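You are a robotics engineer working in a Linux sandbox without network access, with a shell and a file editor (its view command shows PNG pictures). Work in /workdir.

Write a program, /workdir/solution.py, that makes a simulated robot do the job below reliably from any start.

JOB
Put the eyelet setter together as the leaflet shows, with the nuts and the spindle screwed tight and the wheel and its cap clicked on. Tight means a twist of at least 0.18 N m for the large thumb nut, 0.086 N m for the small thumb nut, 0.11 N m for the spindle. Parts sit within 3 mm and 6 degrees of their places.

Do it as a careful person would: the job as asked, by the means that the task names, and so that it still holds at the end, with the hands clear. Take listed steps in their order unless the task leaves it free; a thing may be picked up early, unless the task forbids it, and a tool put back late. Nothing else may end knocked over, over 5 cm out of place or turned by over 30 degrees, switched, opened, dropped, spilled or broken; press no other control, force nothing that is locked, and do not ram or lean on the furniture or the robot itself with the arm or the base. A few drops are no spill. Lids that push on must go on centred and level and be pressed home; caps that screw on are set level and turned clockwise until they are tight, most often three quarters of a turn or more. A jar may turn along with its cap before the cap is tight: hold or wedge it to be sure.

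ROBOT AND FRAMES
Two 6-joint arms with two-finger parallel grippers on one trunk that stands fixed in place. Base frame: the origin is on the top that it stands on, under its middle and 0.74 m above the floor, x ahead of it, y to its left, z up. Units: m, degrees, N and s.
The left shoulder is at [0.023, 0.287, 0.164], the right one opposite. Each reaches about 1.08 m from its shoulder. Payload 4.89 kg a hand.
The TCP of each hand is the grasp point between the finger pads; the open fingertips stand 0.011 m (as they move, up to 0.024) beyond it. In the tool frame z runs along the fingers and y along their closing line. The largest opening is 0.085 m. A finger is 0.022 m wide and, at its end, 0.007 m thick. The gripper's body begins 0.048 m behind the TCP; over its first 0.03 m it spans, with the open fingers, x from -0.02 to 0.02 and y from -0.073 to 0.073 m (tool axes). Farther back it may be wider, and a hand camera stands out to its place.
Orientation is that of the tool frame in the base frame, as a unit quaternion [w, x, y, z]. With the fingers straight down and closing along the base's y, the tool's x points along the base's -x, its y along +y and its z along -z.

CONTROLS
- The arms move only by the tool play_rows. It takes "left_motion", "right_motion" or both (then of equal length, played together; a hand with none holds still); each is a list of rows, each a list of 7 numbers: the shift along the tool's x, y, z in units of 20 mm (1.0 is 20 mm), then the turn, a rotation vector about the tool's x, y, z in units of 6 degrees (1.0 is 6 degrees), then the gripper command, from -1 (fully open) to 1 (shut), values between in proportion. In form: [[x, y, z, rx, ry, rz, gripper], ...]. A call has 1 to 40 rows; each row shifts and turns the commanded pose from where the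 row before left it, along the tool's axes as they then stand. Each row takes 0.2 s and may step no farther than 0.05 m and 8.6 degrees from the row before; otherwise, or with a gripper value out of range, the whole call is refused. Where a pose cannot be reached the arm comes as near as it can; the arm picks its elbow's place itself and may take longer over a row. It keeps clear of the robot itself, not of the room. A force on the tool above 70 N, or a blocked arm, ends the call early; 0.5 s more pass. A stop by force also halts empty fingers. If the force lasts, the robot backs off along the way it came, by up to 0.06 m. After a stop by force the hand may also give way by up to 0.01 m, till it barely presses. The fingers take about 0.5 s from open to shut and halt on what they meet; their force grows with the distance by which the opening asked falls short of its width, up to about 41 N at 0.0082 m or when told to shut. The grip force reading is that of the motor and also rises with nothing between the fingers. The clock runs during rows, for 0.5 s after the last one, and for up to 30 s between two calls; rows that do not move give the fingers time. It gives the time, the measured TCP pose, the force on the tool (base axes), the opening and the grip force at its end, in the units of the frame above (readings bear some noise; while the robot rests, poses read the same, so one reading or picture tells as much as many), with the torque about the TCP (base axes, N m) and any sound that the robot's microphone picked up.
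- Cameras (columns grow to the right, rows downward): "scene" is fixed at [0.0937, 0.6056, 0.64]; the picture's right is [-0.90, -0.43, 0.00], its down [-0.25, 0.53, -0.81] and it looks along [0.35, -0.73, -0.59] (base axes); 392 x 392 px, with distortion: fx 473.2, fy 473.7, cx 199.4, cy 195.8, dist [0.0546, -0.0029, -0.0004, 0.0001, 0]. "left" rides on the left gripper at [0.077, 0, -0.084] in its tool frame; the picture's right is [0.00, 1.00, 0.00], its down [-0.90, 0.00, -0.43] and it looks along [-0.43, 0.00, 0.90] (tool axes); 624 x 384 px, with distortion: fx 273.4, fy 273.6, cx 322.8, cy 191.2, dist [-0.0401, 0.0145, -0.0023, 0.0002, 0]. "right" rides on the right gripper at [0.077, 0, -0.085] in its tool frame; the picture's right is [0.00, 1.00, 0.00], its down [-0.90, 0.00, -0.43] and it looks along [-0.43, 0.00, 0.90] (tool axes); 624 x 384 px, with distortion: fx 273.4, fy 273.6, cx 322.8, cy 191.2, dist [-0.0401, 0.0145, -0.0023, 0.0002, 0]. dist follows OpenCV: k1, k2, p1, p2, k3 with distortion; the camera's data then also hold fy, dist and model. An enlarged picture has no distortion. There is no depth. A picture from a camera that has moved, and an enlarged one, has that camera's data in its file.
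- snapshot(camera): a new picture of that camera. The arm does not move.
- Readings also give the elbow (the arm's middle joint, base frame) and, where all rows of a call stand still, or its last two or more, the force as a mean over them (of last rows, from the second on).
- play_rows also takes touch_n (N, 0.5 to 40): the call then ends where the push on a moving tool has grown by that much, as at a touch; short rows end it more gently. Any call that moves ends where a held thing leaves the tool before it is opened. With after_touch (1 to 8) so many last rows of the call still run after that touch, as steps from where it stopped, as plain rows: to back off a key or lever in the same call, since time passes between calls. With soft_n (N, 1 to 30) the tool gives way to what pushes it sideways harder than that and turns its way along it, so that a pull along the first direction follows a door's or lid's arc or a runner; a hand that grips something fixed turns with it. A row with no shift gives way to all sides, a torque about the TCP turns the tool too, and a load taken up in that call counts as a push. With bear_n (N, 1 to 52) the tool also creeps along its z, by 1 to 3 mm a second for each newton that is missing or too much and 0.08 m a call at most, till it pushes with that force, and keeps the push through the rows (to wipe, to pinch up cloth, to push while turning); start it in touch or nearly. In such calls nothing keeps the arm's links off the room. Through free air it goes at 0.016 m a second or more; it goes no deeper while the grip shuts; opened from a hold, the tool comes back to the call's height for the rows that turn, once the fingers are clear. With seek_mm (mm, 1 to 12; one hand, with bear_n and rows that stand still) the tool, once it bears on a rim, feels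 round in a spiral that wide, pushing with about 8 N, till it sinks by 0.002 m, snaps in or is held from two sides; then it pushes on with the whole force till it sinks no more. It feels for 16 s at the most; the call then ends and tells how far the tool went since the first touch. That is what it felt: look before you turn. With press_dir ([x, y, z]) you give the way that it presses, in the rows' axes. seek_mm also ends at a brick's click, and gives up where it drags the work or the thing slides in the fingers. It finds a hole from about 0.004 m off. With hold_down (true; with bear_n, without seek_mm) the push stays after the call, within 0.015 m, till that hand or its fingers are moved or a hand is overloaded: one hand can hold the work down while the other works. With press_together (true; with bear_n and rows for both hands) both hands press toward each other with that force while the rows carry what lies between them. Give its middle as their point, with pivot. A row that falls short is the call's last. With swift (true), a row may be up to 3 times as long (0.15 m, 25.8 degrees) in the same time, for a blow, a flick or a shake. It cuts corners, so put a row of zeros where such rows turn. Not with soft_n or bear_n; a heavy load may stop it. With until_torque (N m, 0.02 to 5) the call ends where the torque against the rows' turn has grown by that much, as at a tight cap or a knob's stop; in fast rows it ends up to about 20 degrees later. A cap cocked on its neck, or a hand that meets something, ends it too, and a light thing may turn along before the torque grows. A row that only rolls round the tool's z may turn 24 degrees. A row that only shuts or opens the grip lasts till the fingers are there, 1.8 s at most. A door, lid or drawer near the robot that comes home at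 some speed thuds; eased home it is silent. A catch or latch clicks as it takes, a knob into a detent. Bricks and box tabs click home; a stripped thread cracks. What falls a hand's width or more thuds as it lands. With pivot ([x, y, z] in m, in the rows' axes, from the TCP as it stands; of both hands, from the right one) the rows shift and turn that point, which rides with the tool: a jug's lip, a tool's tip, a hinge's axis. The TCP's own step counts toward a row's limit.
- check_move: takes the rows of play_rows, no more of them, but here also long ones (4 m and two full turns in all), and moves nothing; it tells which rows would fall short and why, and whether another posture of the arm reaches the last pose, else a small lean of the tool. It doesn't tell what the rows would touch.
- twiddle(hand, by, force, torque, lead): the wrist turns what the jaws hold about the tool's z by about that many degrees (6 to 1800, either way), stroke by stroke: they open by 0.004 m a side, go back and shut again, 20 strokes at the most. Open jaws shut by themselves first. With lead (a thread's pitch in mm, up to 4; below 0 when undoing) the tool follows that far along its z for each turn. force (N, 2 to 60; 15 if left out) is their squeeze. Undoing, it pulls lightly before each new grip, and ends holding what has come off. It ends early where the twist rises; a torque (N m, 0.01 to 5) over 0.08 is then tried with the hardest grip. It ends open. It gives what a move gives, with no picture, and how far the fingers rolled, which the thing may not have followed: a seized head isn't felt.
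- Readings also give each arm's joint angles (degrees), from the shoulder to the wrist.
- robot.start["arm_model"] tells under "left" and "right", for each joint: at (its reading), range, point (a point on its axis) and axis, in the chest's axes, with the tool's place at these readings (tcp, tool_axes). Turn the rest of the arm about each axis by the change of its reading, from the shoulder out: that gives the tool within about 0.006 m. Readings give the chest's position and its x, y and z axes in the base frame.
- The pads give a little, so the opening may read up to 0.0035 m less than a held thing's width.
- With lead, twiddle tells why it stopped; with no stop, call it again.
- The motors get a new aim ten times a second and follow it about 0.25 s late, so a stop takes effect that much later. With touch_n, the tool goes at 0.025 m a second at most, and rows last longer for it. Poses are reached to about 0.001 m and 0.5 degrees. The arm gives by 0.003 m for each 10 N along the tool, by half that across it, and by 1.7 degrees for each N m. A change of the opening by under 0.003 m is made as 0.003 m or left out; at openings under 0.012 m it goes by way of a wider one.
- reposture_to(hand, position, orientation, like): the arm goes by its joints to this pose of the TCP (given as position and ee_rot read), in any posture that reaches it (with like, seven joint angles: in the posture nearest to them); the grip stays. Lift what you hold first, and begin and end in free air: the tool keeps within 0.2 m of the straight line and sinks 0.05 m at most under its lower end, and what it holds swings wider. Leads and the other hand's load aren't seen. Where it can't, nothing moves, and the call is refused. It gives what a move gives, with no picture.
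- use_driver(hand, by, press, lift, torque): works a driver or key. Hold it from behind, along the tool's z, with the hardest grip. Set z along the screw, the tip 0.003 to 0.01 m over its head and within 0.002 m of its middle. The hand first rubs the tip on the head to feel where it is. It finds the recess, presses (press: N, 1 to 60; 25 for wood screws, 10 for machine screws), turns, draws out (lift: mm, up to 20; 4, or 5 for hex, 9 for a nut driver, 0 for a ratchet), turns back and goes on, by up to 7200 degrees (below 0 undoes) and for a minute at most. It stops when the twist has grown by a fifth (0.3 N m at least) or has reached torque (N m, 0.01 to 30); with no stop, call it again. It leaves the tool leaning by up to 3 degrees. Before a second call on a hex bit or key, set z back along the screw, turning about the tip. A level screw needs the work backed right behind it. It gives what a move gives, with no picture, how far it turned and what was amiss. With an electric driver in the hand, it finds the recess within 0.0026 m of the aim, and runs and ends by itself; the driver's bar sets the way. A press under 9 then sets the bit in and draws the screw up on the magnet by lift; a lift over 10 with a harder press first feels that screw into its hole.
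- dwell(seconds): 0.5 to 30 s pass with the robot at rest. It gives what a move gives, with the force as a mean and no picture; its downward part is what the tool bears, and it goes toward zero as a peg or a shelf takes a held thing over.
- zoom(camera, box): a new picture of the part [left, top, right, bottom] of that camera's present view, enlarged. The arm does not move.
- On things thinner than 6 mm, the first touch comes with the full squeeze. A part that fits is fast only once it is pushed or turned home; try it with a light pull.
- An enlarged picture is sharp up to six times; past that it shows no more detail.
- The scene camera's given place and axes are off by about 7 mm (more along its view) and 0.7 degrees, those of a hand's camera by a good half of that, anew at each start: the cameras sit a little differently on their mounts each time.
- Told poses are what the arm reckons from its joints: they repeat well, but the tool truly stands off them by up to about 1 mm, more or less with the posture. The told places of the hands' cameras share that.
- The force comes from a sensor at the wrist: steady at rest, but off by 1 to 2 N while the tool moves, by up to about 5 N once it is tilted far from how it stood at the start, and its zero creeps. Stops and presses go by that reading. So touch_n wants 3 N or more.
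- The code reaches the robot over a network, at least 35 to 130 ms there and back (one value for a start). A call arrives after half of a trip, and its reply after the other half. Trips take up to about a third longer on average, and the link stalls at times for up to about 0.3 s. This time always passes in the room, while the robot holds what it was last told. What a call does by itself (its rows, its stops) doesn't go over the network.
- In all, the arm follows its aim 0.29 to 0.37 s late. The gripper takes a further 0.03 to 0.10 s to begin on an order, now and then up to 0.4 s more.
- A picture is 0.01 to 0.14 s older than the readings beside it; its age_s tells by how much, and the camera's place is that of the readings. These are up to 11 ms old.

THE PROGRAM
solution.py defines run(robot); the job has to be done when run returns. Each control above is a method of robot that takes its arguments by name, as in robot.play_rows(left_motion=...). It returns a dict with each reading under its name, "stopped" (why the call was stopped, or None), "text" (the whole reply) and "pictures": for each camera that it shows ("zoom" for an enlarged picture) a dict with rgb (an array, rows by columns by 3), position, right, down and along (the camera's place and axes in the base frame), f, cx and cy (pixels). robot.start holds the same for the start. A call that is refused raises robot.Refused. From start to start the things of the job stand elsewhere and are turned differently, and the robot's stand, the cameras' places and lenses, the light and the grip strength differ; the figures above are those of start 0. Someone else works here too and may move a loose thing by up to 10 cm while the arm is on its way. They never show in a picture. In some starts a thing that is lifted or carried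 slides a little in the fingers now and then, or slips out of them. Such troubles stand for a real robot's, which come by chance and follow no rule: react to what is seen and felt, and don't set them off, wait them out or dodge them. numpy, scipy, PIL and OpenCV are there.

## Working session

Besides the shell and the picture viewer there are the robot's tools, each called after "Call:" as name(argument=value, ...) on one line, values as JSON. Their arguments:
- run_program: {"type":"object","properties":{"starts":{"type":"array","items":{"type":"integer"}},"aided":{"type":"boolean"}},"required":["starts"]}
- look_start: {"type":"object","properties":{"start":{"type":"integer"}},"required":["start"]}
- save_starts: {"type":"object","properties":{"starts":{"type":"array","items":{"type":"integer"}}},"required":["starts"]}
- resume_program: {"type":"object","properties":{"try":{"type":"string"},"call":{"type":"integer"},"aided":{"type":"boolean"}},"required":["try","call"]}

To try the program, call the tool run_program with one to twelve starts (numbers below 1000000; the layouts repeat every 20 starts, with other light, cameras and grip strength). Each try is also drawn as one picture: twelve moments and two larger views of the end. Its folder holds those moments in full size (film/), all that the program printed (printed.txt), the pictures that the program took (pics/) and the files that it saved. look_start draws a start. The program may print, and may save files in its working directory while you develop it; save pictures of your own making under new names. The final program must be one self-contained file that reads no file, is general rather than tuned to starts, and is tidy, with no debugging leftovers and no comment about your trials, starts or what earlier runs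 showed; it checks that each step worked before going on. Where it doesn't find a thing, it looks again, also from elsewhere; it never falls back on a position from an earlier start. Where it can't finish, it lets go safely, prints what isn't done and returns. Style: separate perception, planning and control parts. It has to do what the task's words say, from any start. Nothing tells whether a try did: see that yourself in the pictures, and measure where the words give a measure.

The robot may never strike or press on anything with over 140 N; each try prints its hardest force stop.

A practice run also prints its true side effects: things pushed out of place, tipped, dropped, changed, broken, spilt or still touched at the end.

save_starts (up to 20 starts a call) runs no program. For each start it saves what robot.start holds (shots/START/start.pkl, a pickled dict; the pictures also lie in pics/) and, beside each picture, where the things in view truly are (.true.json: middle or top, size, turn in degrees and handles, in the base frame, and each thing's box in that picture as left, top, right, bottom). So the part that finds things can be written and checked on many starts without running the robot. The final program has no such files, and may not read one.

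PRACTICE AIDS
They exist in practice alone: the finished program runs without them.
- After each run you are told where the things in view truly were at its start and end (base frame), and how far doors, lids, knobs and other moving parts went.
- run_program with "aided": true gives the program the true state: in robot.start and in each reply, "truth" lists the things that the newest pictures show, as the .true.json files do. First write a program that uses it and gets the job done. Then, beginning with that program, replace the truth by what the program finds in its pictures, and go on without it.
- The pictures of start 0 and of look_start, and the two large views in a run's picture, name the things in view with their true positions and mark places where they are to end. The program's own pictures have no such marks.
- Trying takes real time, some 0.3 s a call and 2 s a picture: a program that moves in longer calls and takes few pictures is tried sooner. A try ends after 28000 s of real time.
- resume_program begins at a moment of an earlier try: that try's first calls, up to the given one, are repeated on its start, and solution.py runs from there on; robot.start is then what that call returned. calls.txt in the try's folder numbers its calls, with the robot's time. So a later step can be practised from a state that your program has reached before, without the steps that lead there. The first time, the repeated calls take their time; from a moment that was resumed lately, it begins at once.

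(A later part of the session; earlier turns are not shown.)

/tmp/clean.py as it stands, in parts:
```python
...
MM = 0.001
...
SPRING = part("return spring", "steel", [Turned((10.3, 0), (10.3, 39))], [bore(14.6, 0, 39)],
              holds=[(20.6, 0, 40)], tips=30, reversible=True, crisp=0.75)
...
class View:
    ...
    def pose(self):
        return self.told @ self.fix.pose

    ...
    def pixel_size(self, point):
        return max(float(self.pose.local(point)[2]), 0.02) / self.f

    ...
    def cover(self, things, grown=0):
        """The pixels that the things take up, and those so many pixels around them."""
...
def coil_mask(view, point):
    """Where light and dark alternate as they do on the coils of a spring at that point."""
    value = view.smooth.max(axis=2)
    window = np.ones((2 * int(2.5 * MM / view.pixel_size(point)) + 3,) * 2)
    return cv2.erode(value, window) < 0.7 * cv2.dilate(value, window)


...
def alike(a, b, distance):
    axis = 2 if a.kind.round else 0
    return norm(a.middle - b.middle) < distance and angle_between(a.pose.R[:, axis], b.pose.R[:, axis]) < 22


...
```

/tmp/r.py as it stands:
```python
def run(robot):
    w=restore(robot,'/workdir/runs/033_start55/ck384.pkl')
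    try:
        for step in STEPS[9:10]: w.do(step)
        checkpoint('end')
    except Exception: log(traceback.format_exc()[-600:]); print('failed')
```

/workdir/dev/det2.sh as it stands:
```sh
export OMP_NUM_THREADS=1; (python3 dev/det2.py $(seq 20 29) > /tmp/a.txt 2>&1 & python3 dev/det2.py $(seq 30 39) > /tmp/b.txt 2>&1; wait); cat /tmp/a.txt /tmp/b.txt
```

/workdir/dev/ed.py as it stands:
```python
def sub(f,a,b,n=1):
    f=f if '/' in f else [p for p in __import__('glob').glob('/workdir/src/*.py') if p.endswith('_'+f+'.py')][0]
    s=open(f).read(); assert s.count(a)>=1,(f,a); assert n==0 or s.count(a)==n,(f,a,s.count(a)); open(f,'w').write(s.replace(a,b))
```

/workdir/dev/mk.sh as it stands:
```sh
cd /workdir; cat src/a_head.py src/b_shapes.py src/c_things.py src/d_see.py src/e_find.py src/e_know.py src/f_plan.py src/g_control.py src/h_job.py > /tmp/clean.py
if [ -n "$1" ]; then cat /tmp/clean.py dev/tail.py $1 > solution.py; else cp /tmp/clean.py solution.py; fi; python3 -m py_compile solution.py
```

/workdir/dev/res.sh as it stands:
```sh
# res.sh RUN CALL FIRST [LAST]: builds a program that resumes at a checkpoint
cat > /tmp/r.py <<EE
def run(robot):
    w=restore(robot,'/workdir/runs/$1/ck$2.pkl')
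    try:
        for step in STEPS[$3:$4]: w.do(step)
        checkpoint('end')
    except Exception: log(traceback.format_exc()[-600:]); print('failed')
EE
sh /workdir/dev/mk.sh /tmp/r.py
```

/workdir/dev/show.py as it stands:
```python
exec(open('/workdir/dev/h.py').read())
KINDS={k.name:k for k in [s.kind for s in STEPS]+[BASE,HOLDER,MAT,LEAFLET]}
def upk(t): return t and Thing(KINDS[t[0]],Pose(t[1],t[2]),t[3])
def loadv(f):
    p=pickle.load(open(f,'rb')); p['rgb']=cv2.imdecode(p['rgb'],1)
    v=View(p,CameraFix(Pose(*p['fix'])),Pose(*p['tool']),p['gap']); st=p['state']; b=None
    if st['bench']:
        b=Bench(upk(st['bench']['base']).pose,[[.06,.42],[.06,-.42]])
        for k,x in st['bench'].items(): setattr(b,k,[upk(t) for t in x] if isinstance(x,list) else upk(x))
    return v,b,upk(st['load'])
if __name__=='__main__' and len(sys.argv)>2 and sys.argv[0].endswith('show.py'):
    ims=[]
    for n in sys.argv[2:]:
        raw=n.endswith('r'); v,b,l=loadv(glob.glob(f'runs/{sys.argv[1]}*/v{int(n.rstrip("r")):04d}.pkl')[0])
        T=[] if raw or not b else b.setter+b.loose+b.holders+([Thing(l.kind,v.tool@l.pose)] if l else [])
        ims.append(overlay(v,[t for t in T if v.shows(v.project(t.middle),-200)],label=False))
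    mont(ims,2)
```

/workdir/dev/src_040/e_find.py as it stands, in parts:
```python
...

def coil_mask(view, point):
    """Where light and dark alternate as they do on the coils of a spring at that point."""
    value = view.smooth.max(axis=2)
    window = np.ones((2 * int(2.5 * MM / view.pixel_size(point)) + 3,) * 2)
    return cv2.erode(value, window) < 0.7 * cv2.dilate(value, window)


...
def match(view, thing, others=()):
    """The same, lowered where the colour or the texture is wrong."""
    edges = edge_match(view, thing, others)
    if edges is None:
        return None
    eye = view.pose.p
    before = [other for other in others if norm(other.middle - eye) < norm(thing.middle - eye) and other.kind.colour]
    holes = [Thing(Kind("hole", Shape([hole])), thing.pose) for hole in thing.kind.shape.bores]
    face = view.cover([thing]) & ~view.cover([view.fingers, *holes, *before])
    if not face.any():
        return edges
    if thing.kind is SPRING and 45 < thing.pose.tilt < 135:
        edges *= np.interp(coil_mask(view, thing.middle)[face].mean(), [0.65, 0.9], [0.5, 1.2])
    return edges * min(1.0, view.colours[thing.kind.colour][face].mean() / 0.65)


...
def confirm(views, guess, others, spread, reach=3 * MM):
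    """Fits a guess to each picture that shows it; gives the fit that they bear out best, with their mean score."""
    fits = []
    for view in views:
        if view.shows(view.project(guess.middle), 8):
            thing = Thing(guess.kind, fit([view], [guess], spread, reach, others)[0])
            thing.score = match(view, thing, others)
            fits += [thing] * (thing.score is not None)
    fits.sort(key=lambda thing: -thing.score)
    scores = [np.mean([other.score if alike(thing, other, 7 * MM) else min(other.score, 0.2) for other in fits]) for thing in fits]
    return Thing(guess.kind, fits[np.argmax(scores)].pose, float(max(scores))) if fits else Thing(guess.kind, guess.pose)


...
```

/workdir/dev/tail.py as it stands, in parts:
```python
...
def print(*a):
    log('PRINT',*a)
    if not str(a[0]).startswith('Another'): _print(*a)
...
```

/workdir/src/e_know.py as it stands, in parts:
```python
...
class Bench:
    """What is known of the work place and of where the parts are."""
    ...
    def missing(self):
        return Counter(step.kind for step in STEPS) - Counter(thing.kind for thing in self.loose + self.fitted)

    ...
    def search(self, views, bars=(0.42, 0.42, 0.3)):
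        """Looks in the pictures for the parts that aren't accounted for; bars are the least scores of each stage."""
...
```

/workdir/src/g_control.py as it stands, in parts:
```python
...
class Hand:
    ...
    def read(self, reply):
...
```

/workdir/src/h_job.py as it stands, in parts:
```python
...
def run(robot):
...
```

View /workdir/pics/m1.png

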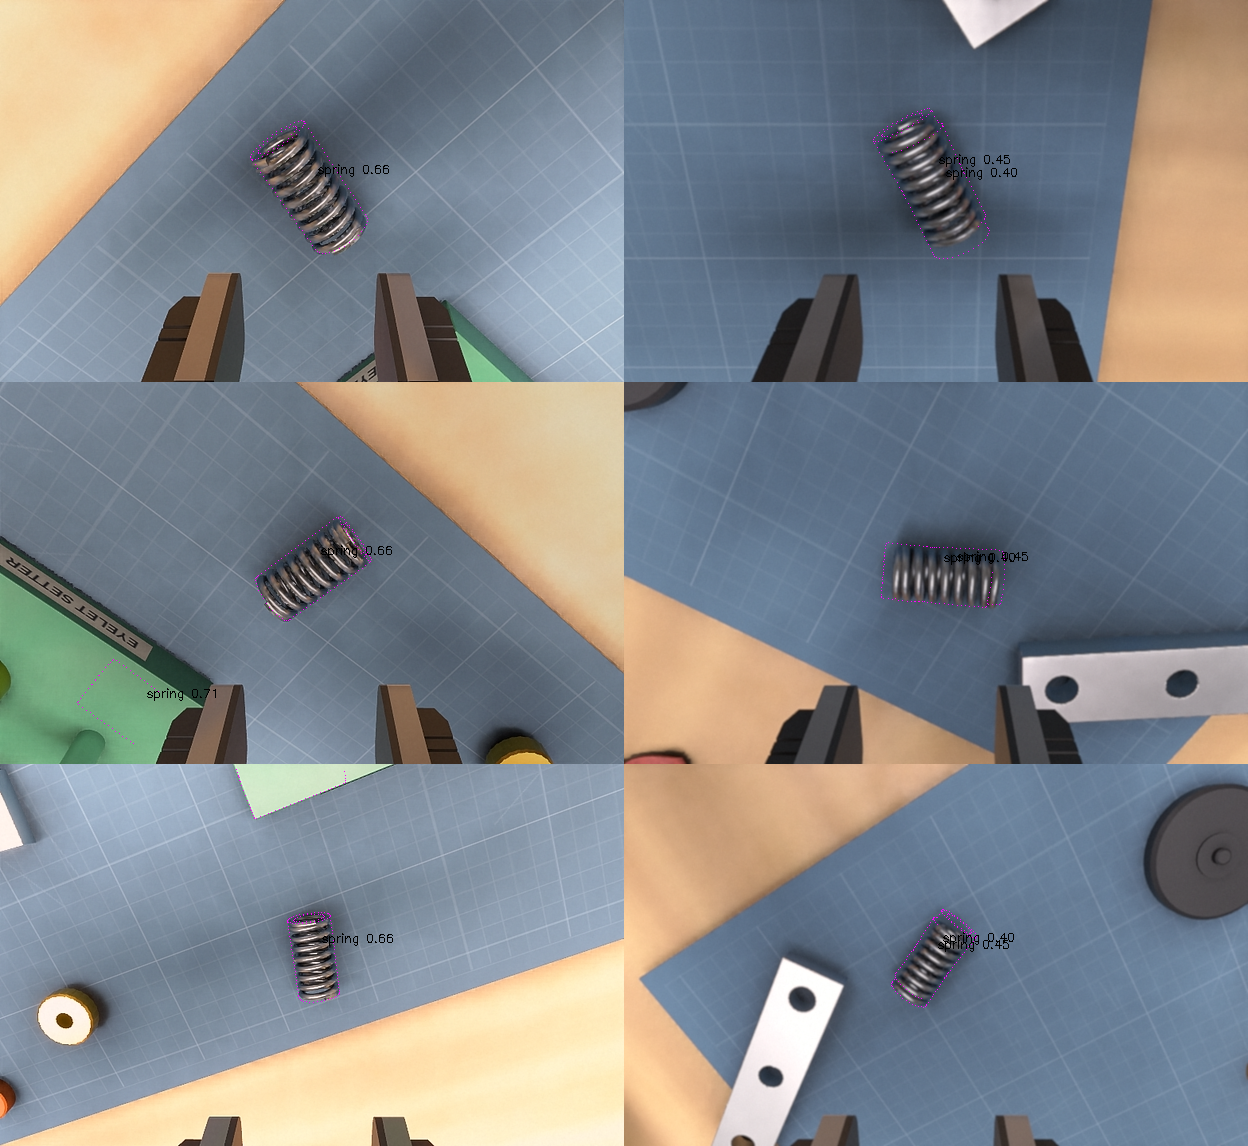

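```bash
cd /workdir && export OMP_NUM_THREADS=1 && python3 - <<'E'
exec(open('/workdir/dev/ed.py').read())
sub('find','''def coil_mask(view, point):
    """Where light and dark alternate as they do on the coils of a spring at that point."""
    value = view.smooth.max(axis=2)
    window = np.ones((2 * int(2.5 * MM / view.pixel_size(point)) + 3,) * 2)
    return cv2.erode(value, window) < 0.7 * cv2.dilate(value, window)
''','''def coil_match(view, spring):
    """How well light and dark alternate all over a spring, as its coils do from the side, and not around it."""
    value, step = view.smooth.max(axis=2), int(2.5 * MM / view.pixel_size(spring.middle)) + 1
    window = np.ones((2 * step + 1,) * 2)
    striped = cv2.erode(value, window) < 0.7 * cv2.dilate(value, window)
    within, around = view.cover([spring]), view.cover([spring], 3 * step) & ~view.cover([spring], step + 1)
    contrast = striped[within].mean() - 0.5 * striped[around].mean()
    return float(np.interp(contrast, [0.5, 0.9], [0, 1]))
''')
sub('find','''        edges *= np.interp(coil_mask(view, thing.middle)[face].mean(), [0.65, 0.9], [0.5, 1.2])
''','''        edges = (0.4 + 0.5 * edges) * coil_match(view, thing)
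''')
sub('find','''    scores = [np.mean([other.score if alike(thing, other, 7 * MM) else min(other.score, 0.2) for other in fits]) for thing in fits]
''','''    scores = [np.mean([min(other.score, 1.0 if alike(thing, other, 7 * MM) else 0.2) ** 0.5 for other in fits]) ** 2
              for thing in fits]
''')
E
cat > /tmp/t.py <<'E'
exec(open('/workdir/dev/show.py').read())
def go(run,ns,bars,clear=False):
    fs=sorted(int(f[-8:-4]) for f in glob.glob(f'runs/{run}/v*.pkl'))
    L=[loadv(f'runs/{run}/v{k:04d}.pkl') for k in fs if ns[0]<=k<=ns[1]]; b=L[-1][1]; views=[x[0] for x in L]
    if clear: b.loose=[]
    before=list(b.loose)
    _a=Bench.adopt; C=[]
    def adopt(s,c,w,l,se): C[:]=c; return _a(s,c,w,l,se)
    Bench.adopt=adopt; b.search(views,bars); Bench.adopt=_a
    C=sorted([t for t in C if t.kind is SPRING],key=lambda t:-t.score)[:3]
    print(run[-2:],ns,len(views),[k.name for k in b.missing()],*[f'| {np.round(t.middle/MM)} t{t.pose.tilt:.0f} {t.score:.2f}' for t in C],flush=True)
B=(.5,.48,.48)
if sys.argv[1]=='a':
    for n in (278,294,344,401,419): go('040_start69',(n-8,n),B)
    go('040_start69',(296,328),(.42,.42,.3),True)
else:
    for n in (184,200,232,250,268): go('037_start62',(n-8,n),B)
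    for n in (192,211,249): go('033_start62',(n-6,n),B)
E
(python3 /tmp/t.py a > /tmp/a.txt 2>&1 & python3 /tmp/t.py b > /tmp/b.txt 2>&1; wait); cat /tmp/a.txt /tmp/b.txt
```

```text
69 (270, 278) 3 [] | [299. 244.  19.] t89 0.65 | [295. 242.  18.] t89 0.64 | [308. 248.  28.] t0 0.37
69 (286, 294) 3 [] | [295. 242.  18.] t88 0.59 | [299. 244.  19.] t88 0.53 | [288. 243.  29.] t0 0.29
69 (336, 344) 3 [] | [296. 242.  18.] t84 0.62 | [292. 242.  29.] t0 0.28 | [287. 247.  28.] t0 0.27
69 (393, 401) 3 [] | [281.  89.  19.] t88 0.65 | [282.  89.  28.] t0 0.46 | [277.  85.  19.] t89 0.39
69 (411, 419) 3 [] | [279.  89.  18.] t89 0.61 | [285.  93.  19.] t94 0.45 | [277.  87.  28.] t0 0.34
69 (296, 328) 12 [] | [297. 241.  19.] t87 0.70 | [295. 239.  19.] t83 0.54 | [ 454. -179.   28.] t0 0.43
62 (176, 184) 3 [] | [232. 131.  17.] t86 0.68 | [228. 133.  18.] t90 0.45 | [237. 135.  29.] t0 0.25
62 (192, 200) 3 [] | [233. 128.  17.] t88 0.63 | [229. 132.  19.] t88 0.52 | [228. 132.  19.] t80 0.38
62 (224, 232) 3 [] | [256. 134.  18.] t89 0.68 | [258. 134.  29.] t0 0.33 | [256. 124.  29.] t0 0.29
62 (242, 250) 3 [] | [259. 133.  19.] t88 0.67 | [251. 134.  19.] t93 0.43 | [269. 129.  29.] t0 0.27
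62 (260, 268) 3 [] | [260. 134.  20.] t89 0.63 | [258. 132.  17.] t90 0.62 | [260. 129.  19.] t91 0.52
62 (186, 192) 3 [] | [233. 129.  17.] t88 0.60 | [229. 132.  18.] t88 0.41 | [229. 132.  19.] t81 0.36
62 (205, 211) 3 [] | [232. 130.  18.] t88 0.55 | [228. 132.  19.] t90 0.41 | [229. 132.  28.] t0 0.36
62 (243, 249) 3 [] | [232. 130.  18.] t87 0.53 | [225. 135.  19.] t89 0.36 | [230. 132.  28.] t0 0.35
```

```bash
cd /workdir && sh dev/det2.sh | cut -c1-220; sh dev/res.sh 040_start66 268 6 8
```

```text
20 10.9 H 3 miss [] [-0. -0.] [3. 2.] 
21 9.9 H 3 miss [] [-0.  1.] [4. 3.] 
22 9.4 H 3 miss [] [-1.  2.] [3. 4.] 
23 9.1 H 3 miss [] [-1.  0.] [3. 2.]  [large thumb nut sc0.44 d5 tilt0/38]
24 8.7 H 3 miss [] [-0.  1.] [ 3. -2.] 
25 8.2 H 3 miss [] [ 0. -0.] [ 4. -2.] 
26 8.6 H 3 miss [] [0. 0.] [4. 3.] 
27 9.5 H 3 miss [] [-1.  0.] [ 3. -2.] 
28 7.7 H 3 miss [] [0. 0.] [ 3. -2.]  [hub cap sc0.46 d2 tilt0/0]
29 9.2 H 3 miss [] [ 0. -0.] [ 2. -1.] 
30 9.8 H 3 miss [] [ 0. -0.] [4. 1.] 
31 10.3 H 3 miss [] [-0.  0.] [ 4. -2.] 
32 9.8 H 3 miss [] [-0.  0.] [ 2. -2.] 
33 9.6 H 3 miss [] [-1.  1.] [3. 3.] 
34 9.5 H 3 miss [] [-0.  0.] [ 3. -2.] 
35 8.9 H 3 miss [] [-0. -0.] [ 4. -2.] 
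36 8.8 H 3 miss [] [-1. -0.] [3. 2.] 
37 9.5 H 3 miss [] [-1.  0.] [2. 2.]  sp147
38 8.8 H 3 miss [] [-0. -0.] [ 4. -2.] 
39 9.5 H 3 miss [] [-0.  0.] [3. 3.] 
```

Call:
resume_program(try="040_start66", call=268)

```text
start 66: the program ran to its end; ended at 474 s after 50 calls; force stops 0; side effects: none; picture: runs/041_start66/film.png
truly, at the start (base frame, m): lower die middle [0.48, 0.245, 0.037], turned -90.0 degrees; cloth fence middle [0.217, 0.078, 0.016], turned -85.0 degrees; return spring middle [0.465, 0.029, 0.029], turned -128.0 degrees; buffer middle [0.487, 0.395, 0.015], turned 72.0 degrees; return spring middle [0.404, -0.149, 0.029], turned 59.0 degrees; buffer middle [0.285, 0.04, 0.015], turned 143.0 degrees; ram plate middle [0.303, 0.376, 0.016], turned 63.0 degrees; top punch middle [0.415, -0.067, 0.028], turned -26.0 degrees; yoke middle [0.347, -0.176, 0.016], turned -88.0 degrees; large thumb nut middle [0.154, 0.211, 0.007], turned 5.0 degrees; large thumb nut middle [0.265, -0.025, 0.016], turned 90.0 degrees; small thumb nut middle [0.319, 0.255, 0.016], turned -122.0 degrees; spindle middle [0.451, -0.033, 0.022], turned -40.0 degrees; hand wheel middle [0.561, 0.388, 0.02], turned -90.0 degrees; hub cap middle [0.503, -0.137, 0.015], turned -35.0 degrees; leaflet middle [0.634, 0.11, 0.142], turned -90.0 degrees
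truly, at the end (base frame, m): lower die middle [0.368, 0.111, 0.031], turned -135.0 degrees; cloth fence middle [0.416, 0.111, 0.038], turned -90.0 degrees; return spring middle [0.367, 0.159, 0.051], turned -98.0 degrees; buffer middle [0.368, 0.063, 0.091], turned 26.0 degrees; return spring middle [0.367, 0.062, 0.051], turned 88.0 degrees; buffer middle [0.368, 0.159, 0.091], turned 158.0 degrees; ram plate middle [0.369, 0.11, 0.078], turned -90.0 degrees; top punch middle [0.415, -0.067, 0.028], turned -26.0 degrees; yoke middle [0.347, -0.176, 0.016], turned -88.0 degrees; large thumb nut middle [0.154, 0.211, 0.007], turned 5.0 degrees; large thumb nut middle [0.265, -0.025, 0.016], turned 90.0 degrees; small thumb nut middle [0.416, 0.09, 0.052], turned -47.0 degrees; spindle middle [0.444, -0.041, 0.022], turned -130.0 degrees; hand wheel middle [0.561, 0.388, 0.02], turned -90.0 degrees; hub cap middle [0.503, -0.137, 0.015], turned -36.0 degrees; setter base middle [0.38, 0.11, 0.071], turned -90.0 degrees
```

```bash
cd /workdir && cut -c1-150 runs/041_start66/log.txt; grep -h "wound" runs/040*/log.txt | awk '{print $4}' | tr '\n' ' '; grep -c snap runs/040*/log.txt; sh dev/mk.sh dev/none.py; cat dev/det2.py
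```

```text
[268 413] CHECKPOINT 6 buffer
[272 417]  close buffer 0.72 [284.5  41.1   8.9] t0.1 y0 moved [ 0.   -0.05 -0.  ]
[277 423]   feel False l [-95.3 -70.   26.4] aim[ 0.   0.2 -0.1] roll12 F[-1.4 -0.7 -0.1] T[ 0.09 -0.22  0.01] gap41.6/0.0
[279 424]  jaws 0.62 off [-0.52  0.98  0.01]
[280 426]  picked l [-95.6 -69.8  46.1] aim[0.3 0.  0.2] roll12 F[-1.2 -0.7 -0.9] T[ 0.1  -0.2  -0.01] gap20.4/3.7 lean 0.23
[283 429]  setter 0.62 moved [-0.34  0.39] 0.12
[285 430]  inhand 0.68
[287 439]   feel False l [-11.9  47.6 102.6] aim[-0.1  0.4 -1.7] roll6 F[-2.  -0.3  3.8] T[ 0.14 -0.15  0.01] gap21.6/14.2
[293 443]  setter 0.6 moved [-0.05  0.1 ] -0.07
[293 443]  examine (array([0.8, 0.3, 0. ]), 0.67)
[293 443] CHECKPOINT 7 buffer
[297 447]  close buffer 0.75 [486.4 396.1   8.9] t0.1 y0 moved [-1.79  0.63 -0.  ]
[302 453]   feel False l [107.7 283.9  26.8] aim[ 0.1  0.5 -0.6] roll0 F[-0.2 -0.8 -0.8] T[ 0.11 -0.05  0.01] gap42.0/0.0
[304 454]  jaws 0.62 off [0.46 0.62 0.01]
[305 456]  picked l [107.3 284.1  46.6] aim[ 0.4  0.3 -0.3] roll0 F[-0.4 -1.1 -0.6] T[ 0.15 -0.08 -0.01] gap20.0/3.9 lean 0.26
[308 460]  setter 0.6 moved [ 0.53 -0.47] -0.01
[310 461]  inhand 0.59
[312 470]   feel False l [-11.9 -48.1 102.8] aim[-0.2  0.2 -1.6] roll3 F[-1.8  0.   3.6] T[ 0.11 -0.14  0.02] gap21.6/9.8
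[318 474]  setter 0.56 moved [-0.25  0.03] -0.02
[318 474]  examine (array([ 0.1,  0.4, -0. ]), 0.67)
[318 474] CHECKPOINT end
0.26 0.35 0.39 0.37 0.27 0.37 0.33 0.28 0.25 0.24 0.33 0.35 0.36 0.25 0.34 0.36 0.52 0.27 0.35 0.39 0.38 runs/040_start64/log.txt:2
runs/040_start65/log.txt:2
runs/040_start66/log.txt:0
runs/040_start67/log.txt:2
runs/040_start68/log.txt:2
runs/040_start69/log.txt:2
exec(open('/workdir/dev/h.py').read())
for n in map(int,sys.argv[1:]):
    vs,b=tiles(n); t0=time.time(); bench=Bench(b.pose,[[.06,.42],[.06,-.42]]); m0=bench.mat.pose; l0=bench.leaflet.pose
    bench.fit_furniture(vs); bench.search(vs); tr=truth(n); s=''
    for o in bench.loose:
        c=[t for t in tr if t['name']==o.kind.name]
        if not c: s+=f' ?{o.kind.name} {o.score:.2f}'; continue
        near=min(c,key=lambda t:norm(o.middle-t['centre'])); d=norm(o.middle-near['centre']); dt=abs(near['tilt']-o.pose.tilt)
        if d>.006 or dt>8 or o.score<.52: s+=f' [{o.kind.name} sc{o.score:.2f} d{d/MM:.0f} tilt{o.pose.tilt:.0f}/{near["tilt"]}]'
        if o.kind is FENCE and abs(wrap(o.pose.yaw-near['yaw']))>5: s+=f' fenceyaw{o.pose.yaw:.0f}/{near["yaw"]}'
        if o.kind is SPINDLE and abs(wrap(heading(o.pose.axis)-near["yaw"]+180))>5: s+=f' sp{wrap(heading(o.pose.axis)-near["yaw"]):.0f}'
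    print(n,round(time.time()-t0,1),'H',len(bench.holders),'miss',[k.name for k in bench.missing()],np.round((bench.mat.pose.p-m0.p)[:2]/MM),np.round((bench.leaflet.pose.p-l0.p)[:2]/MM),s,flush=True)
    pickle.dump(dict(base=(b.pose.p,b.pose.R),things=[(t.kind.name,t.pose.p,t.pose.R) for t in bench.loose+bench.holders]),open(f'dev/bench{n%20}.pkl','wb'))
```

View /workdir/runs/040_start69/film.png

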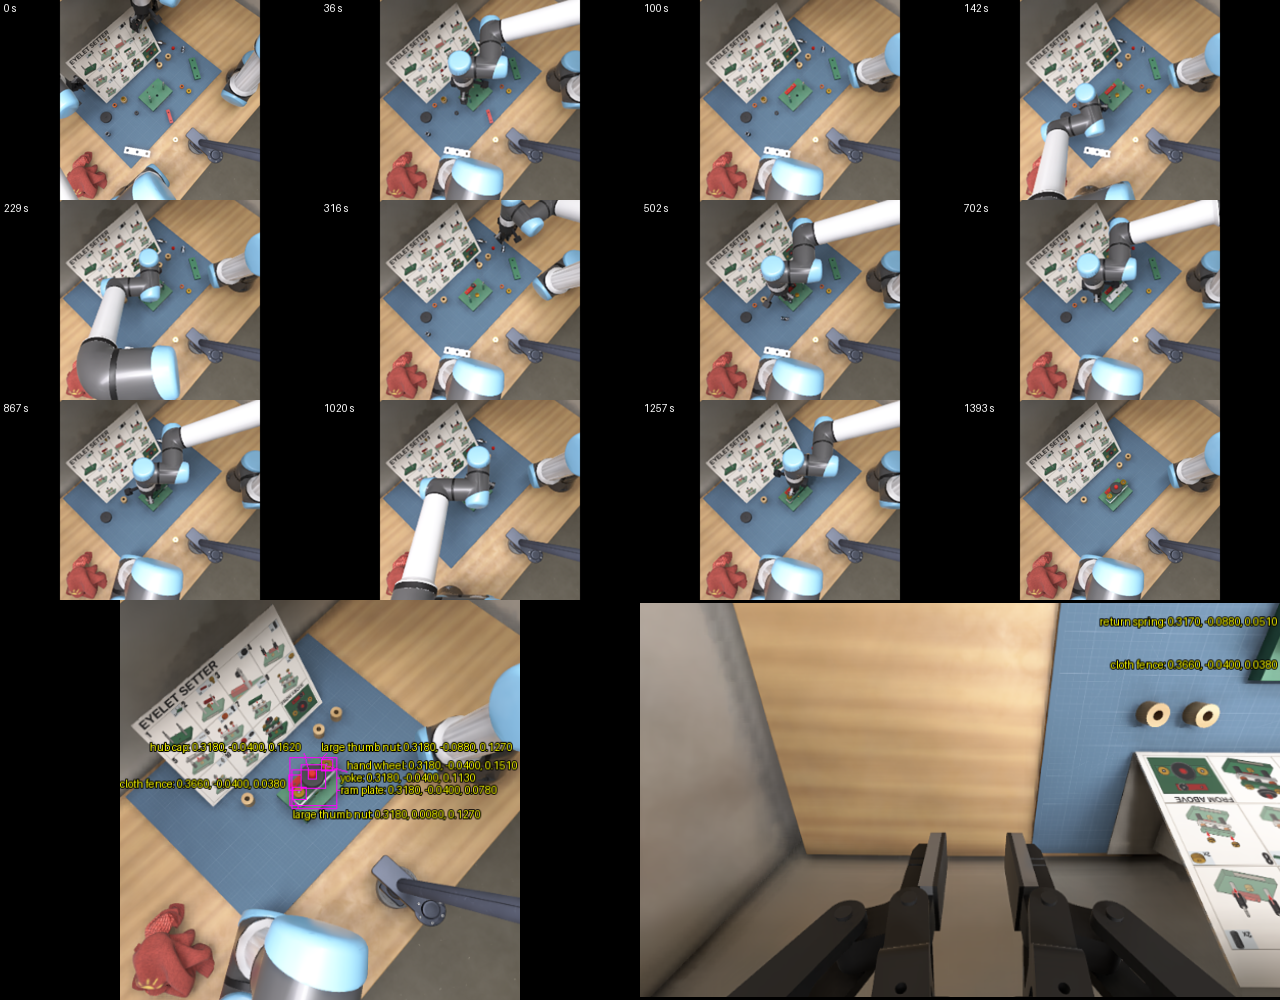

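```bash
cd /workdir && rm -rf dev/src_042 && cp -r src dev/src_042; du -sh runs; df -h /workdir | tail -1
```

```text
2.8G	runs
/dev/vda        252G  4.3G   77G   6% /
```

Call:
run_program(starts=[70,71,72,73,74,75,76,77])

```text
start 70: the program ran to its end; ended at 1133 s after 753 calls; force stops 0; side effects: none; picture: runs/042_start70/film.png
truly, at the start (base frame, m): lower die middle [0.43, 0.145, 0.037], turned -90.0 degrees; cloth fence middle [0.132, -0.017, 0.009], turned 100.0 degrees; return spring middle [0.415, 0.293, 0.029], turned 159.0 degrees; buffer middle [0.328, -0.11, 0.015], turned -22.0 degrees; return spring middle [0.243, 0.035, 0.029], turned 60.0 degrees; buffer middle [0.285, -0.125, 0.015], turned -90.0 degrees; ram plate middle [0.26, 0.225, 0.016], turned -2.0 degrees; top punch middle [0.445, -0.047, 0.028], turned 30.0 degrees; yoke middle [0.257, -0.28, 0.016], turned 134.0 degrees; large thumb nut middle [0.062, 0.097, 0.007], turned 44.0 degrees; large thumb nut middle [0.244, -0.096, 0.016], turned 1.0 degrees; small thumb nut middle [0.375, 0.293, 0.016], turned -10.0 degrees; spindle middle [0.364, -0.283, 0.022], turned 131.0 degrees; hand wheel middle [0.252, 0.318, 0.02], turned 35.0 degrees; hub cap middle [0.455, -0.232, 0.015], turned 122.0 degrees; leaflet middle [0.584, 0.01, 0.142], turned -90.0 degrees
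truly, at the end (base frame, m): lower die middle [0.318, 0.009, 0.031], turned -120.0 degrees; cloth fence middle [0.365, 0.009, 0.038], turned -90.0 degrees; return spring middle [0.318, -0.038, 0.051], turned 116.0 degrees; return spring middle [0.317, 0.057, 0.051], turned 73.0 degrees; ram plate middle [0.317, 0.009, 0.078], turned -90.0 degrees; top punch middle [0.317, 0.01, 0.078], turned 45.0 degrees; yoke middle [0.318, 0.01, 0.113], turned -90.0 degrees; large thumb nut middle [0.318, -0.038, 0.127], turned -150.0 degrees; large thumb nut middle [0.318, 0.058, 0.127], turned 157.0 degrees; small thumb nut middle [0.366, -0.01, 0.052], turned -118.0 degrees; hand wheel middle [0.318, 0.01, 0.151], turned -10.0 degrees; hub cap middle [0.318, 0.01, 0.162], turned -147.0 degrees
The eyelet setter is put together.

start 71: the program ran to its end; ended at 1119 s after 707 calls; force stops 0; side effects: none; picture: runs/042_start71/film.png
truly, at the start (base frame, m): lower die middle [0.43, 0.045, 0.037], turned -90.0 degrees; cloth fence middle [0.192, -0.059, 0.016], turned 142.0 degrees; return spring middle [0.353, 0.145, 0.029], turned -111.0 degrees; buffer middle [0.248, 0.189, 0.015], turned 126.0 degrees; return spring middle [0.484, -0.375, 0.029], turned 14.0 degrees; buffer middle [0.213, -0.224, 0.015], turned 163.0 degrees; ram plate middle [0.26, 0.125, 0.016], turned -2.0 degrees; top punch middle [0.24, -0.266, 0.028], turned 147.0 degrees; yoke middle [0.268, -0.374, 0.016], turned 38.0 degrees; large thumb nut middle [0.24, -0.165, 0.016], turned -64.0 degrees; small thumb nut middle [0.195, 0.183, 0.016], turned 169.0 degrees; spindle middle [0.426, -0.149, 0.022], turned 129.0 degrees; hand wheel middle [0.422, 0.165,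 0.02], turned 11.0 degrees; hub cap middle [0.297, -0.264, 0.015], turned -133.0 degrees; leaflet middle [0.584, -0.09, 0.142], turned -90.0 degrees; blue project board middle [0.42, -0.09, 0.019], turned -90.0 degrees
truly, at the end (base frame, m): lower die middle [0.318, -0.09, 0.031], turned -105.0 degrees; cloth fence middle [0.366, -0.09, 0.038], turned -90.0 degrees; return spring middle [0.318, -0.041, 0.051], turned -125.0 degrees; return spring middle [0.318, -0.137, 0.051], turned 88.0 degrees; buffer middle [0.318, -0.042, 0.091], turned 103.0 degrees; ram plate middle [0.318, -0.09, 0.078], turned -90.0 degrees; yoke middle [0.318, -0.09, 0.113], turned 90.0 degrees; large thumb nut middle [0.318, -0.138, 0.127], turned 81.0 degrees; large thumb nut middle [0.318, -0.042, 0.127], turned 82.0 degrees; small thumb nut middle [0.366, -0.11, 0.052], turned 109.0 degrees; spindle middle [0.318, -0.09, 0.126], turned 82.0 degrees; hand wheel middle [0.318, -0.09, 0.151], turned -19.0 degrees; hub cap middle [0.318, -0.09, 0.162], turned -103.0 degrees
The eyelet setter is put together.

start 72: the program ran to its end; ended at 1148 s after 787 calls; force stops 0; side effects: none; picture: runs/042_start72/film.png
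truly, at the start (base frame, m): lower die middle [0.43, 0.095, 0.037], turned -90.0 degrees; cloth fence middle [0.164, -0.062, 0.016], turned -10.0 degrees; return spring middle [0.348, 0.231, 0.029], turned 147.0 degrees; buffer middle [0.438, 0.039, 0.015], turned 174.0 degrees; return spring middle [0.373, -0.294, 0.029], turned -178.0 degrees; buffer middle [0.285, -0.175, 0.015], turned -90.0 degrees; ram plate middle [0.195, 0.233, 0.016], turned 19.0 degrees; top punch middle [0.252, -0.329, 0.028], turned 125.0 degrees; yoke middle [0.26, -0.255, 0.016], turned 3.0 degrees; large thumb nut middle [0.202, 0.012, 0.016], turned 68.0 degrees; large thumb nut middle [0.237, -0.132, 0.016], turned -88.0 degrees; small thumb nut middle [0.327, -0.151, 0.016], turned -92.0 degrees; spindle middle [0.369, -0.337, 0.022], turned -52.0 degrees; hand wheel middle [0.418, 0.192, 0.02], turned 169.0 degrees; hub cap middle [0.291, -0.33, 0.015], turned -159.0 degrees; leaflet middle [0.584, -0.04, 0.142], turned -90.0 degrees
truly, at the end (base frame, m): lower die middle [0.319, -0.04, 0.031], turned -105.0 degrees; cloth fence middle [0.367, -0.04, 0.038], turned -90.0 degrees; return spring middle [0.318, -0.088, 0.051], turned 121.0 degrees; buffer middle [0.318, -0.089, 0.091], turned 175.0 degrees; ram plate middle [0.318, -0.041, 0.078], turned -90.0 degrees; yoke middle [0.318, -0.041, 0.113], turned 90.0 degrees; large thumb nut middle [0.319, -0.089, 0.127], turned -163.0 degrees; large thumb nut middle [0.319, 0.007, 0.127], turned 77.0 degrees; small thumb nut middle [0.367, -0.061, 0.052], turned -77.0 degrees; hand wheel middle [0.318, -0.041, 0.151], turned 146.0 degrees; hub cap middle [0.318, -0.041, 0.162], turned -114.0 degrees
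The eyelet setter is put together.

start 73: the program ran to its end; ended at 1142 s after 719 calls; force stops 0; side effects: none; picture: runs/042_start73/film.png
truly, at the start (base frame, m): lower die middle [0.48, 0.195, 0.037], turned -90.0 degrees; cloth fence middle [0.261, 0.015, 0.016], turned -16.0 degrees; return spring middle [0.506, 0.146, 0.029], turned -30.0 degrees; buffer middle [0.284, 0.315, 0.015], turned -115.0 degrees; return spring middle [0.493, -0.196, 0.029], turned 114.0 degrees; buffer middle [0.335, -0.075, 0.015], turned -90.0 degrees; ram plate middle [0.336, 0.296, 0.016], turned -90.0 degrees; top punch middle [0.506, -0.027, 0.028], turned 35.0 degrees; yoke middle [0.329, -0.25, 0.016], turned -30.0 degrees; large thumb nut middle [0.118, 0.06, 0.007], turned 52.0 degrees; large thumb nut middle [0.275, -0.042, 0.016], turned 46.0 degrees; small thumb nut middle [0.486, 0.361, 0.016], turned -74.0 degrees; spindle middle [0.537, -0.217, 0.022], turned -178.0 degrees; hand wheel middle [0.459, 0.264, 0.02], turned -54.0 degrees; hub cap middle [0.294, 0.123, 0.015], turned -90.0 degrees; leaflet middle [0.634, 0.06, 0.142], turned -90.0 degrees
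truly, at the end (base frame, m): lower die middle [0.368, 0.06, 0.031], turned -120.0 degrees; cloth fence middle [0.416, 0.06, 0.038], turned -90.0 degrees; return spring middle [0.368, 0.108, 0.051], turned -44.0 degrees; return spring middle [0.369, 0.012, 0.051], turned -170.0 degrees; ram plate middle [0.368, 0.06, 0.078], turned 90.0 degrees; yoke middle [0.368, 0.06, 0.113], turned 90.0 degrees; large thumb nut middle [0.368, 0.012, 0.127], turned -106.0 degrees; large thumb nut middle [0.368, 0.108, 0.127], turned -157.0 degrees; small thumb nut middle [0.416, 0.04, 0.052], turned -14.0 degrees; hand wheel middle [0.368, 0.06, 0.151], turned -69.0 degrees; hub cap middle [0.368, 0.06, 0.162], turned -59.0 degrees
The eyelet setter is put together.

start 74: the program ran to its end; ended at 1115 s after 679 calls; force stops 0; side effects: none; picture: runs/042_start74/film.png
truly, at the start (base frame, m): lower die middle [0.48, 0.195, 0.037], turned -90.0 degrees; cloth fence middle [0.268, 0.083, 0.016], turned -24.0 degrees; return spring middle [0.351, 0.204, 0.029], turned 118.0 degrees; buffer middle [0.501, -0.03, 0.015], turned -166.0 degrees; return spring middle [0.478, -0.246, 0.029], turned 155.0 degrees; buffer middle [0.266, -0.005, 0.015], turned 126.0 degrees; ram plate middle [0.285, 0.315, 0.016], turned -91.0 degrees; top punch middle [0.463, -0.004, 0.028], turned 115.0 degrees; yoke middle [0.414, -0.126, 0.016], turned 107.0 degrees; large thumb nut middle [0.219, -0.046, 0.016], turned 60.0 degrees; large thumb nut middle [0.265, -0.075, 0.016], turned 90.0 degrees; small thumb nut middle [0.395, 0.376, 0.016], turned 143.0 degrees; spindle middle [0.423, -0.231, 0.022], turned -7.0 degrees; hand wheel middle [0.462, 0.339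, 0.02], turned 66.0 degrees; hub cap middle [0.316, -0.205, 0.015], turned -78.0 degrees; leaflet middle [0.634, 0.06, 0.142], turned -90.0 degrees
truly, at the end (base frame, m): lower die middle [0.367, 0.059, 0.031], turned -120.0 degrees; cloth fence middle [0.415, 0.06, 0.038], turned -90.0 degrees; return spring middle [0.366, 0.107, 0.051], turned 103.0 degrees; buffer middle [0.367, 0.012, 0.091], turned 133.0 degrees; return spring middle [0.367, 0.011, 0.051], turned -160.0 degrees; buffer middle [0.367, 0.108, 0.091], turned 140.0 degrees; ram plate middle [0.367, 0.06, 0.078], turned 90.0 degrees; top punch middle [0.367, 0.06, 0.078], turned 145.0 degrees; yoke middle [0.367, 0.059, 0.113], turned 90.0 degrees; large thumb nut middle [0.368, 0.011, 0.127], turned -154.0 degrees; large thumb nut middle [0.367, 0.107, 0.127], turned -86.0 degrees; small thumb nut middle [0.415, 0.04, 0.052], turned -157.0 degrees; spindle middle [0.367, 0.059, 0.126], turned 73.0 degrees; hand wheel middle [0.367, 0.059, 0.151], turned 22.0 degrees; hub cap middle [0.367, 0.059, 0.162], turned -47.0 degrees
The eyelet setter is put together.

start 75: the program ran to its end; ended at 1170 s after 713 calls; force stops 0; side effects: none; picture: runs/042_start75/film.png
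truly, at the start (base frame, m): lower die middle [0.43, 0.095, 0.037], turned -90.0 degrees; cloth fence middle [0.17, 0.002, 0.016], turned -173.0 degrees; return spring middle [0.503, 0.212, 0.029], turned -53.0 degrees; buffer middle [0.147, 0.204, 0.011], turned -93.0 degrees; return spring middle [0.337, -0.33, 0.029], turned 136.0 degrees; buffer middle [0.24, -0.129, 0.015], turned 60.0 degrees; ram plate middle [0.263, 0.157, 0.016], turned -14.0 degrees; top punch middle [0.242, -0.331, 0.028], turned -152.0 degrees; yoke middle [0.26, -0.255, 0.016], turned 3.0 degrees; large thumb nut middle [0.175, 0.08, 0.016], turned -26.0 degrees; large thumb nut middle [0.215, -0.175, 0.016], turned 90.0 degrees; small thumb nut middle [0.456, 0.271, 0.016], turned 31.0 degrees; spindle middle [0.39, -0.191, 0.022], turned -11.0 degrees; hand wheel middle [0.304, 0.239, 0.02], turned 170.0 degrees; hub cap middle [0.294, -0.181, 0.015], turned -86.0 degrees; leaflet middle [0.584, -0.04, 0.142], turned -90.0 degrees
truly, at the end (base frame, m): lower die middle [0.318, -0.041, 0.031], turned -105.0 degrees; cloth fence middle [0.365, -0.04, 0.038], turned -90.0 degrees; return spring middle [0.318, -0.088, 0.051], turned -81.0 degrees; ram plate middle [0.318, -0.04, 0.078], turned -90.0 degrees; yoke middle [0.317, -0.04, 0.113], turned 90.0 degrees; large thumb nut middle [0.318, -0.088, 0.127], turned 120.0 degrees; large thumb nut middle [0.318, 0.008, 0.127], turned -106.0 degrees; small thumb nut middle [0.366, -0.06, 0.052], turned -73.0 degrees; hand wheel middle [0.317, -0.04, 0.151], turned 141.0 degrees; hub cap middle [0.317, -0.04, 0.162], turned -74.0 degrees
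The eyelet setter is put together.

start 76: the program ran to its end; ended at 1085 s after 703 calls; force stops 0; side effects: none; picture: runs/042_start76/film.png
truly, at the start (base frame, m): lower die middle [0.48, 0.045, 0.037], turned -90.0 degrees; cloth fence middle [0.273, -0.055, 0.016], turned 74.0 degrees; return spring middle [0.462, -0.013, 0.029], turned -125.0 degrees; buffer middle [0.382, -0.223, 0.015], turned 161.0 degrees; return spring middle [0.472, -0.188, 0.029], turned -117.0 degrees; buffer middle [0.337, -0.201, 0.015], turned -93.0 degrees; ram plate middle [0.328, 0.074, 0.016], turned -67.0 degrees; top punch middle [0.506, -0.344, 0.028], turned -115.0 degrees; yoke middle [0.325, -0.382, 0.016], turned 137.0 degrees; large thumb nut middle [0.153, -0.204, 0.007], turned -88.0 degrees; large thumb nut middle [0.287, -0.194, 0.016], turned -91.0 degrees; small thumb nut middle [0.247, 0.189, 0.016], turned 2.0 degrees; spindle middle [0.468, -0.387, 0.022], turned -63.0 degrees; hand wheel middle [0.313, 0.194, 0.02], turned 13.0 degrees; hub cap middle [0.431, -0.333, 0.015], turned 34.0 degrees; leaflet middle [0.634, -0.09, 0.142], turned -90.0 degrees
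truly, at the end (base frame, m): lower die middle [0.368, -0.09, 0.031], turned -105.0 degrees; cloth fence middle [0.416, -0.091, 0.038], turned -90.0 degrees; return spring middle [0.368, -0.139, 0.051], turned -140.0 degrees; buffer middle [0.368, -0.043, 0.091], turned -134.0 degrees; return spring middle [0.367, -0.043, 0.051], turned -12.0 degrees; buffer middle [0.368, -0.139, 0.091], turned -67.0 degrees; ram plate middle [0.368, -0.091, 0.078], turned -90.0 degrees; top punch middle [0.368, -0.091, 0.078], turned -70.0 degrees; yoke middle [0.368, -0.091, 0.113], turned -90.0 degrees; large thumb nut middle [0.368, -0.139, 0.127], turned 59.0 degrees; large thumb nut middle [0.368, -0.043, 0.127], turned 81.0 degrees; small thumb nut middle [0.416, -0.111, 0.052], turned -70.0 degrees; spindle middle [0.368, -0.091, 0.126], turned -109.0 degrees; hand wheel middle [0.368, -0.091, 0.151], turned -17.0 degrees; hub cap middle [0.368, -0.091, 0.162], turned 63.0 degrees
The eyelet setter is put together.

start 77: the program ran to its end; ended at 1200 s after 817 calls; force stops 0; side effects: none; picture: runs/042_start77/film.png
truly, at the start (base frame, m): lower die middle [0.48, 0.095, 0.037], turned -90.0 degrees; cloth fence middle [0.248, -0.02, 0.016], turned -92.0 degrees; return spring middle [0.375, 0.069, 0.029], turned 49.0 degrees; buffer middle [0.357, 0.115, 0.015], turned -41.0 degrees; return spring middle [0.519, -0.279, 0.029], turned -46.0 degrees; buffer middle [0.335, -0.147, 0.015], turned -15.0 degrees; ram plate middle [0.411, 0.266, 0.016], turned -86.0 degrees; top punch middle [0.44, -0.166, 0.028], turned -29.0 degrees; yoke middle [0.293, -0.254, 0.016], turned -75.0 degrees; large thumb nut middle [0.204, 0.101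, 0.013], turned -79.0 degrees; large thumb nut middle [0.268, -0.126, 0.016], turned -31.0 degrees; small thumb nut middle [0.529, 0.246, 0.016], turned -43.0 degrees; spindle middle [0.397, -0.317, 0.022], turned 131.0 degrees; hand wheel middle [0.481, 0.162, 0.02], turned -17.0 degrees; hub cap middle [0.418, 0.076, 0.015], turned -127.0 degrees; leaflet middle [0.634, -0.04, 0.142], turned -90.0 degrees
truly, at the end (base frame, m): lower die middle [0.369, -0.04, 0.031], turned -106.0 degrees; cloth fence middle [0.417, -0.04, 0.038], turned -90.0 degrees; return spring middle [0.368, 0.008, 0.051], turned 49.0 degrees; return spring middle [0.368, -0.088, 0.051], turned -20.0 degrees; ram plate middle [0.368, -0.04, 0.078], turned -90.0 degrees; yoke middle [0.369, -0.039, 0.113], turned 90.0 degrees; large thumb nut middle [0.368, -0.088, 0.127], turned -114.0 degrees; large thumb nut middle [0.369, 0.008, 0.127], turned 132.0 degrees; small thumb nut middle [0.416, -0.06, 0.052], turned -154.0 degrees; hand wheel middle [0.369, -0.039, 0.151], turned -16.0 degrees; hub cap middle [0.369, -0.039, 0.162], turned -172.0 degrees
The eyelet setter is put together.
```

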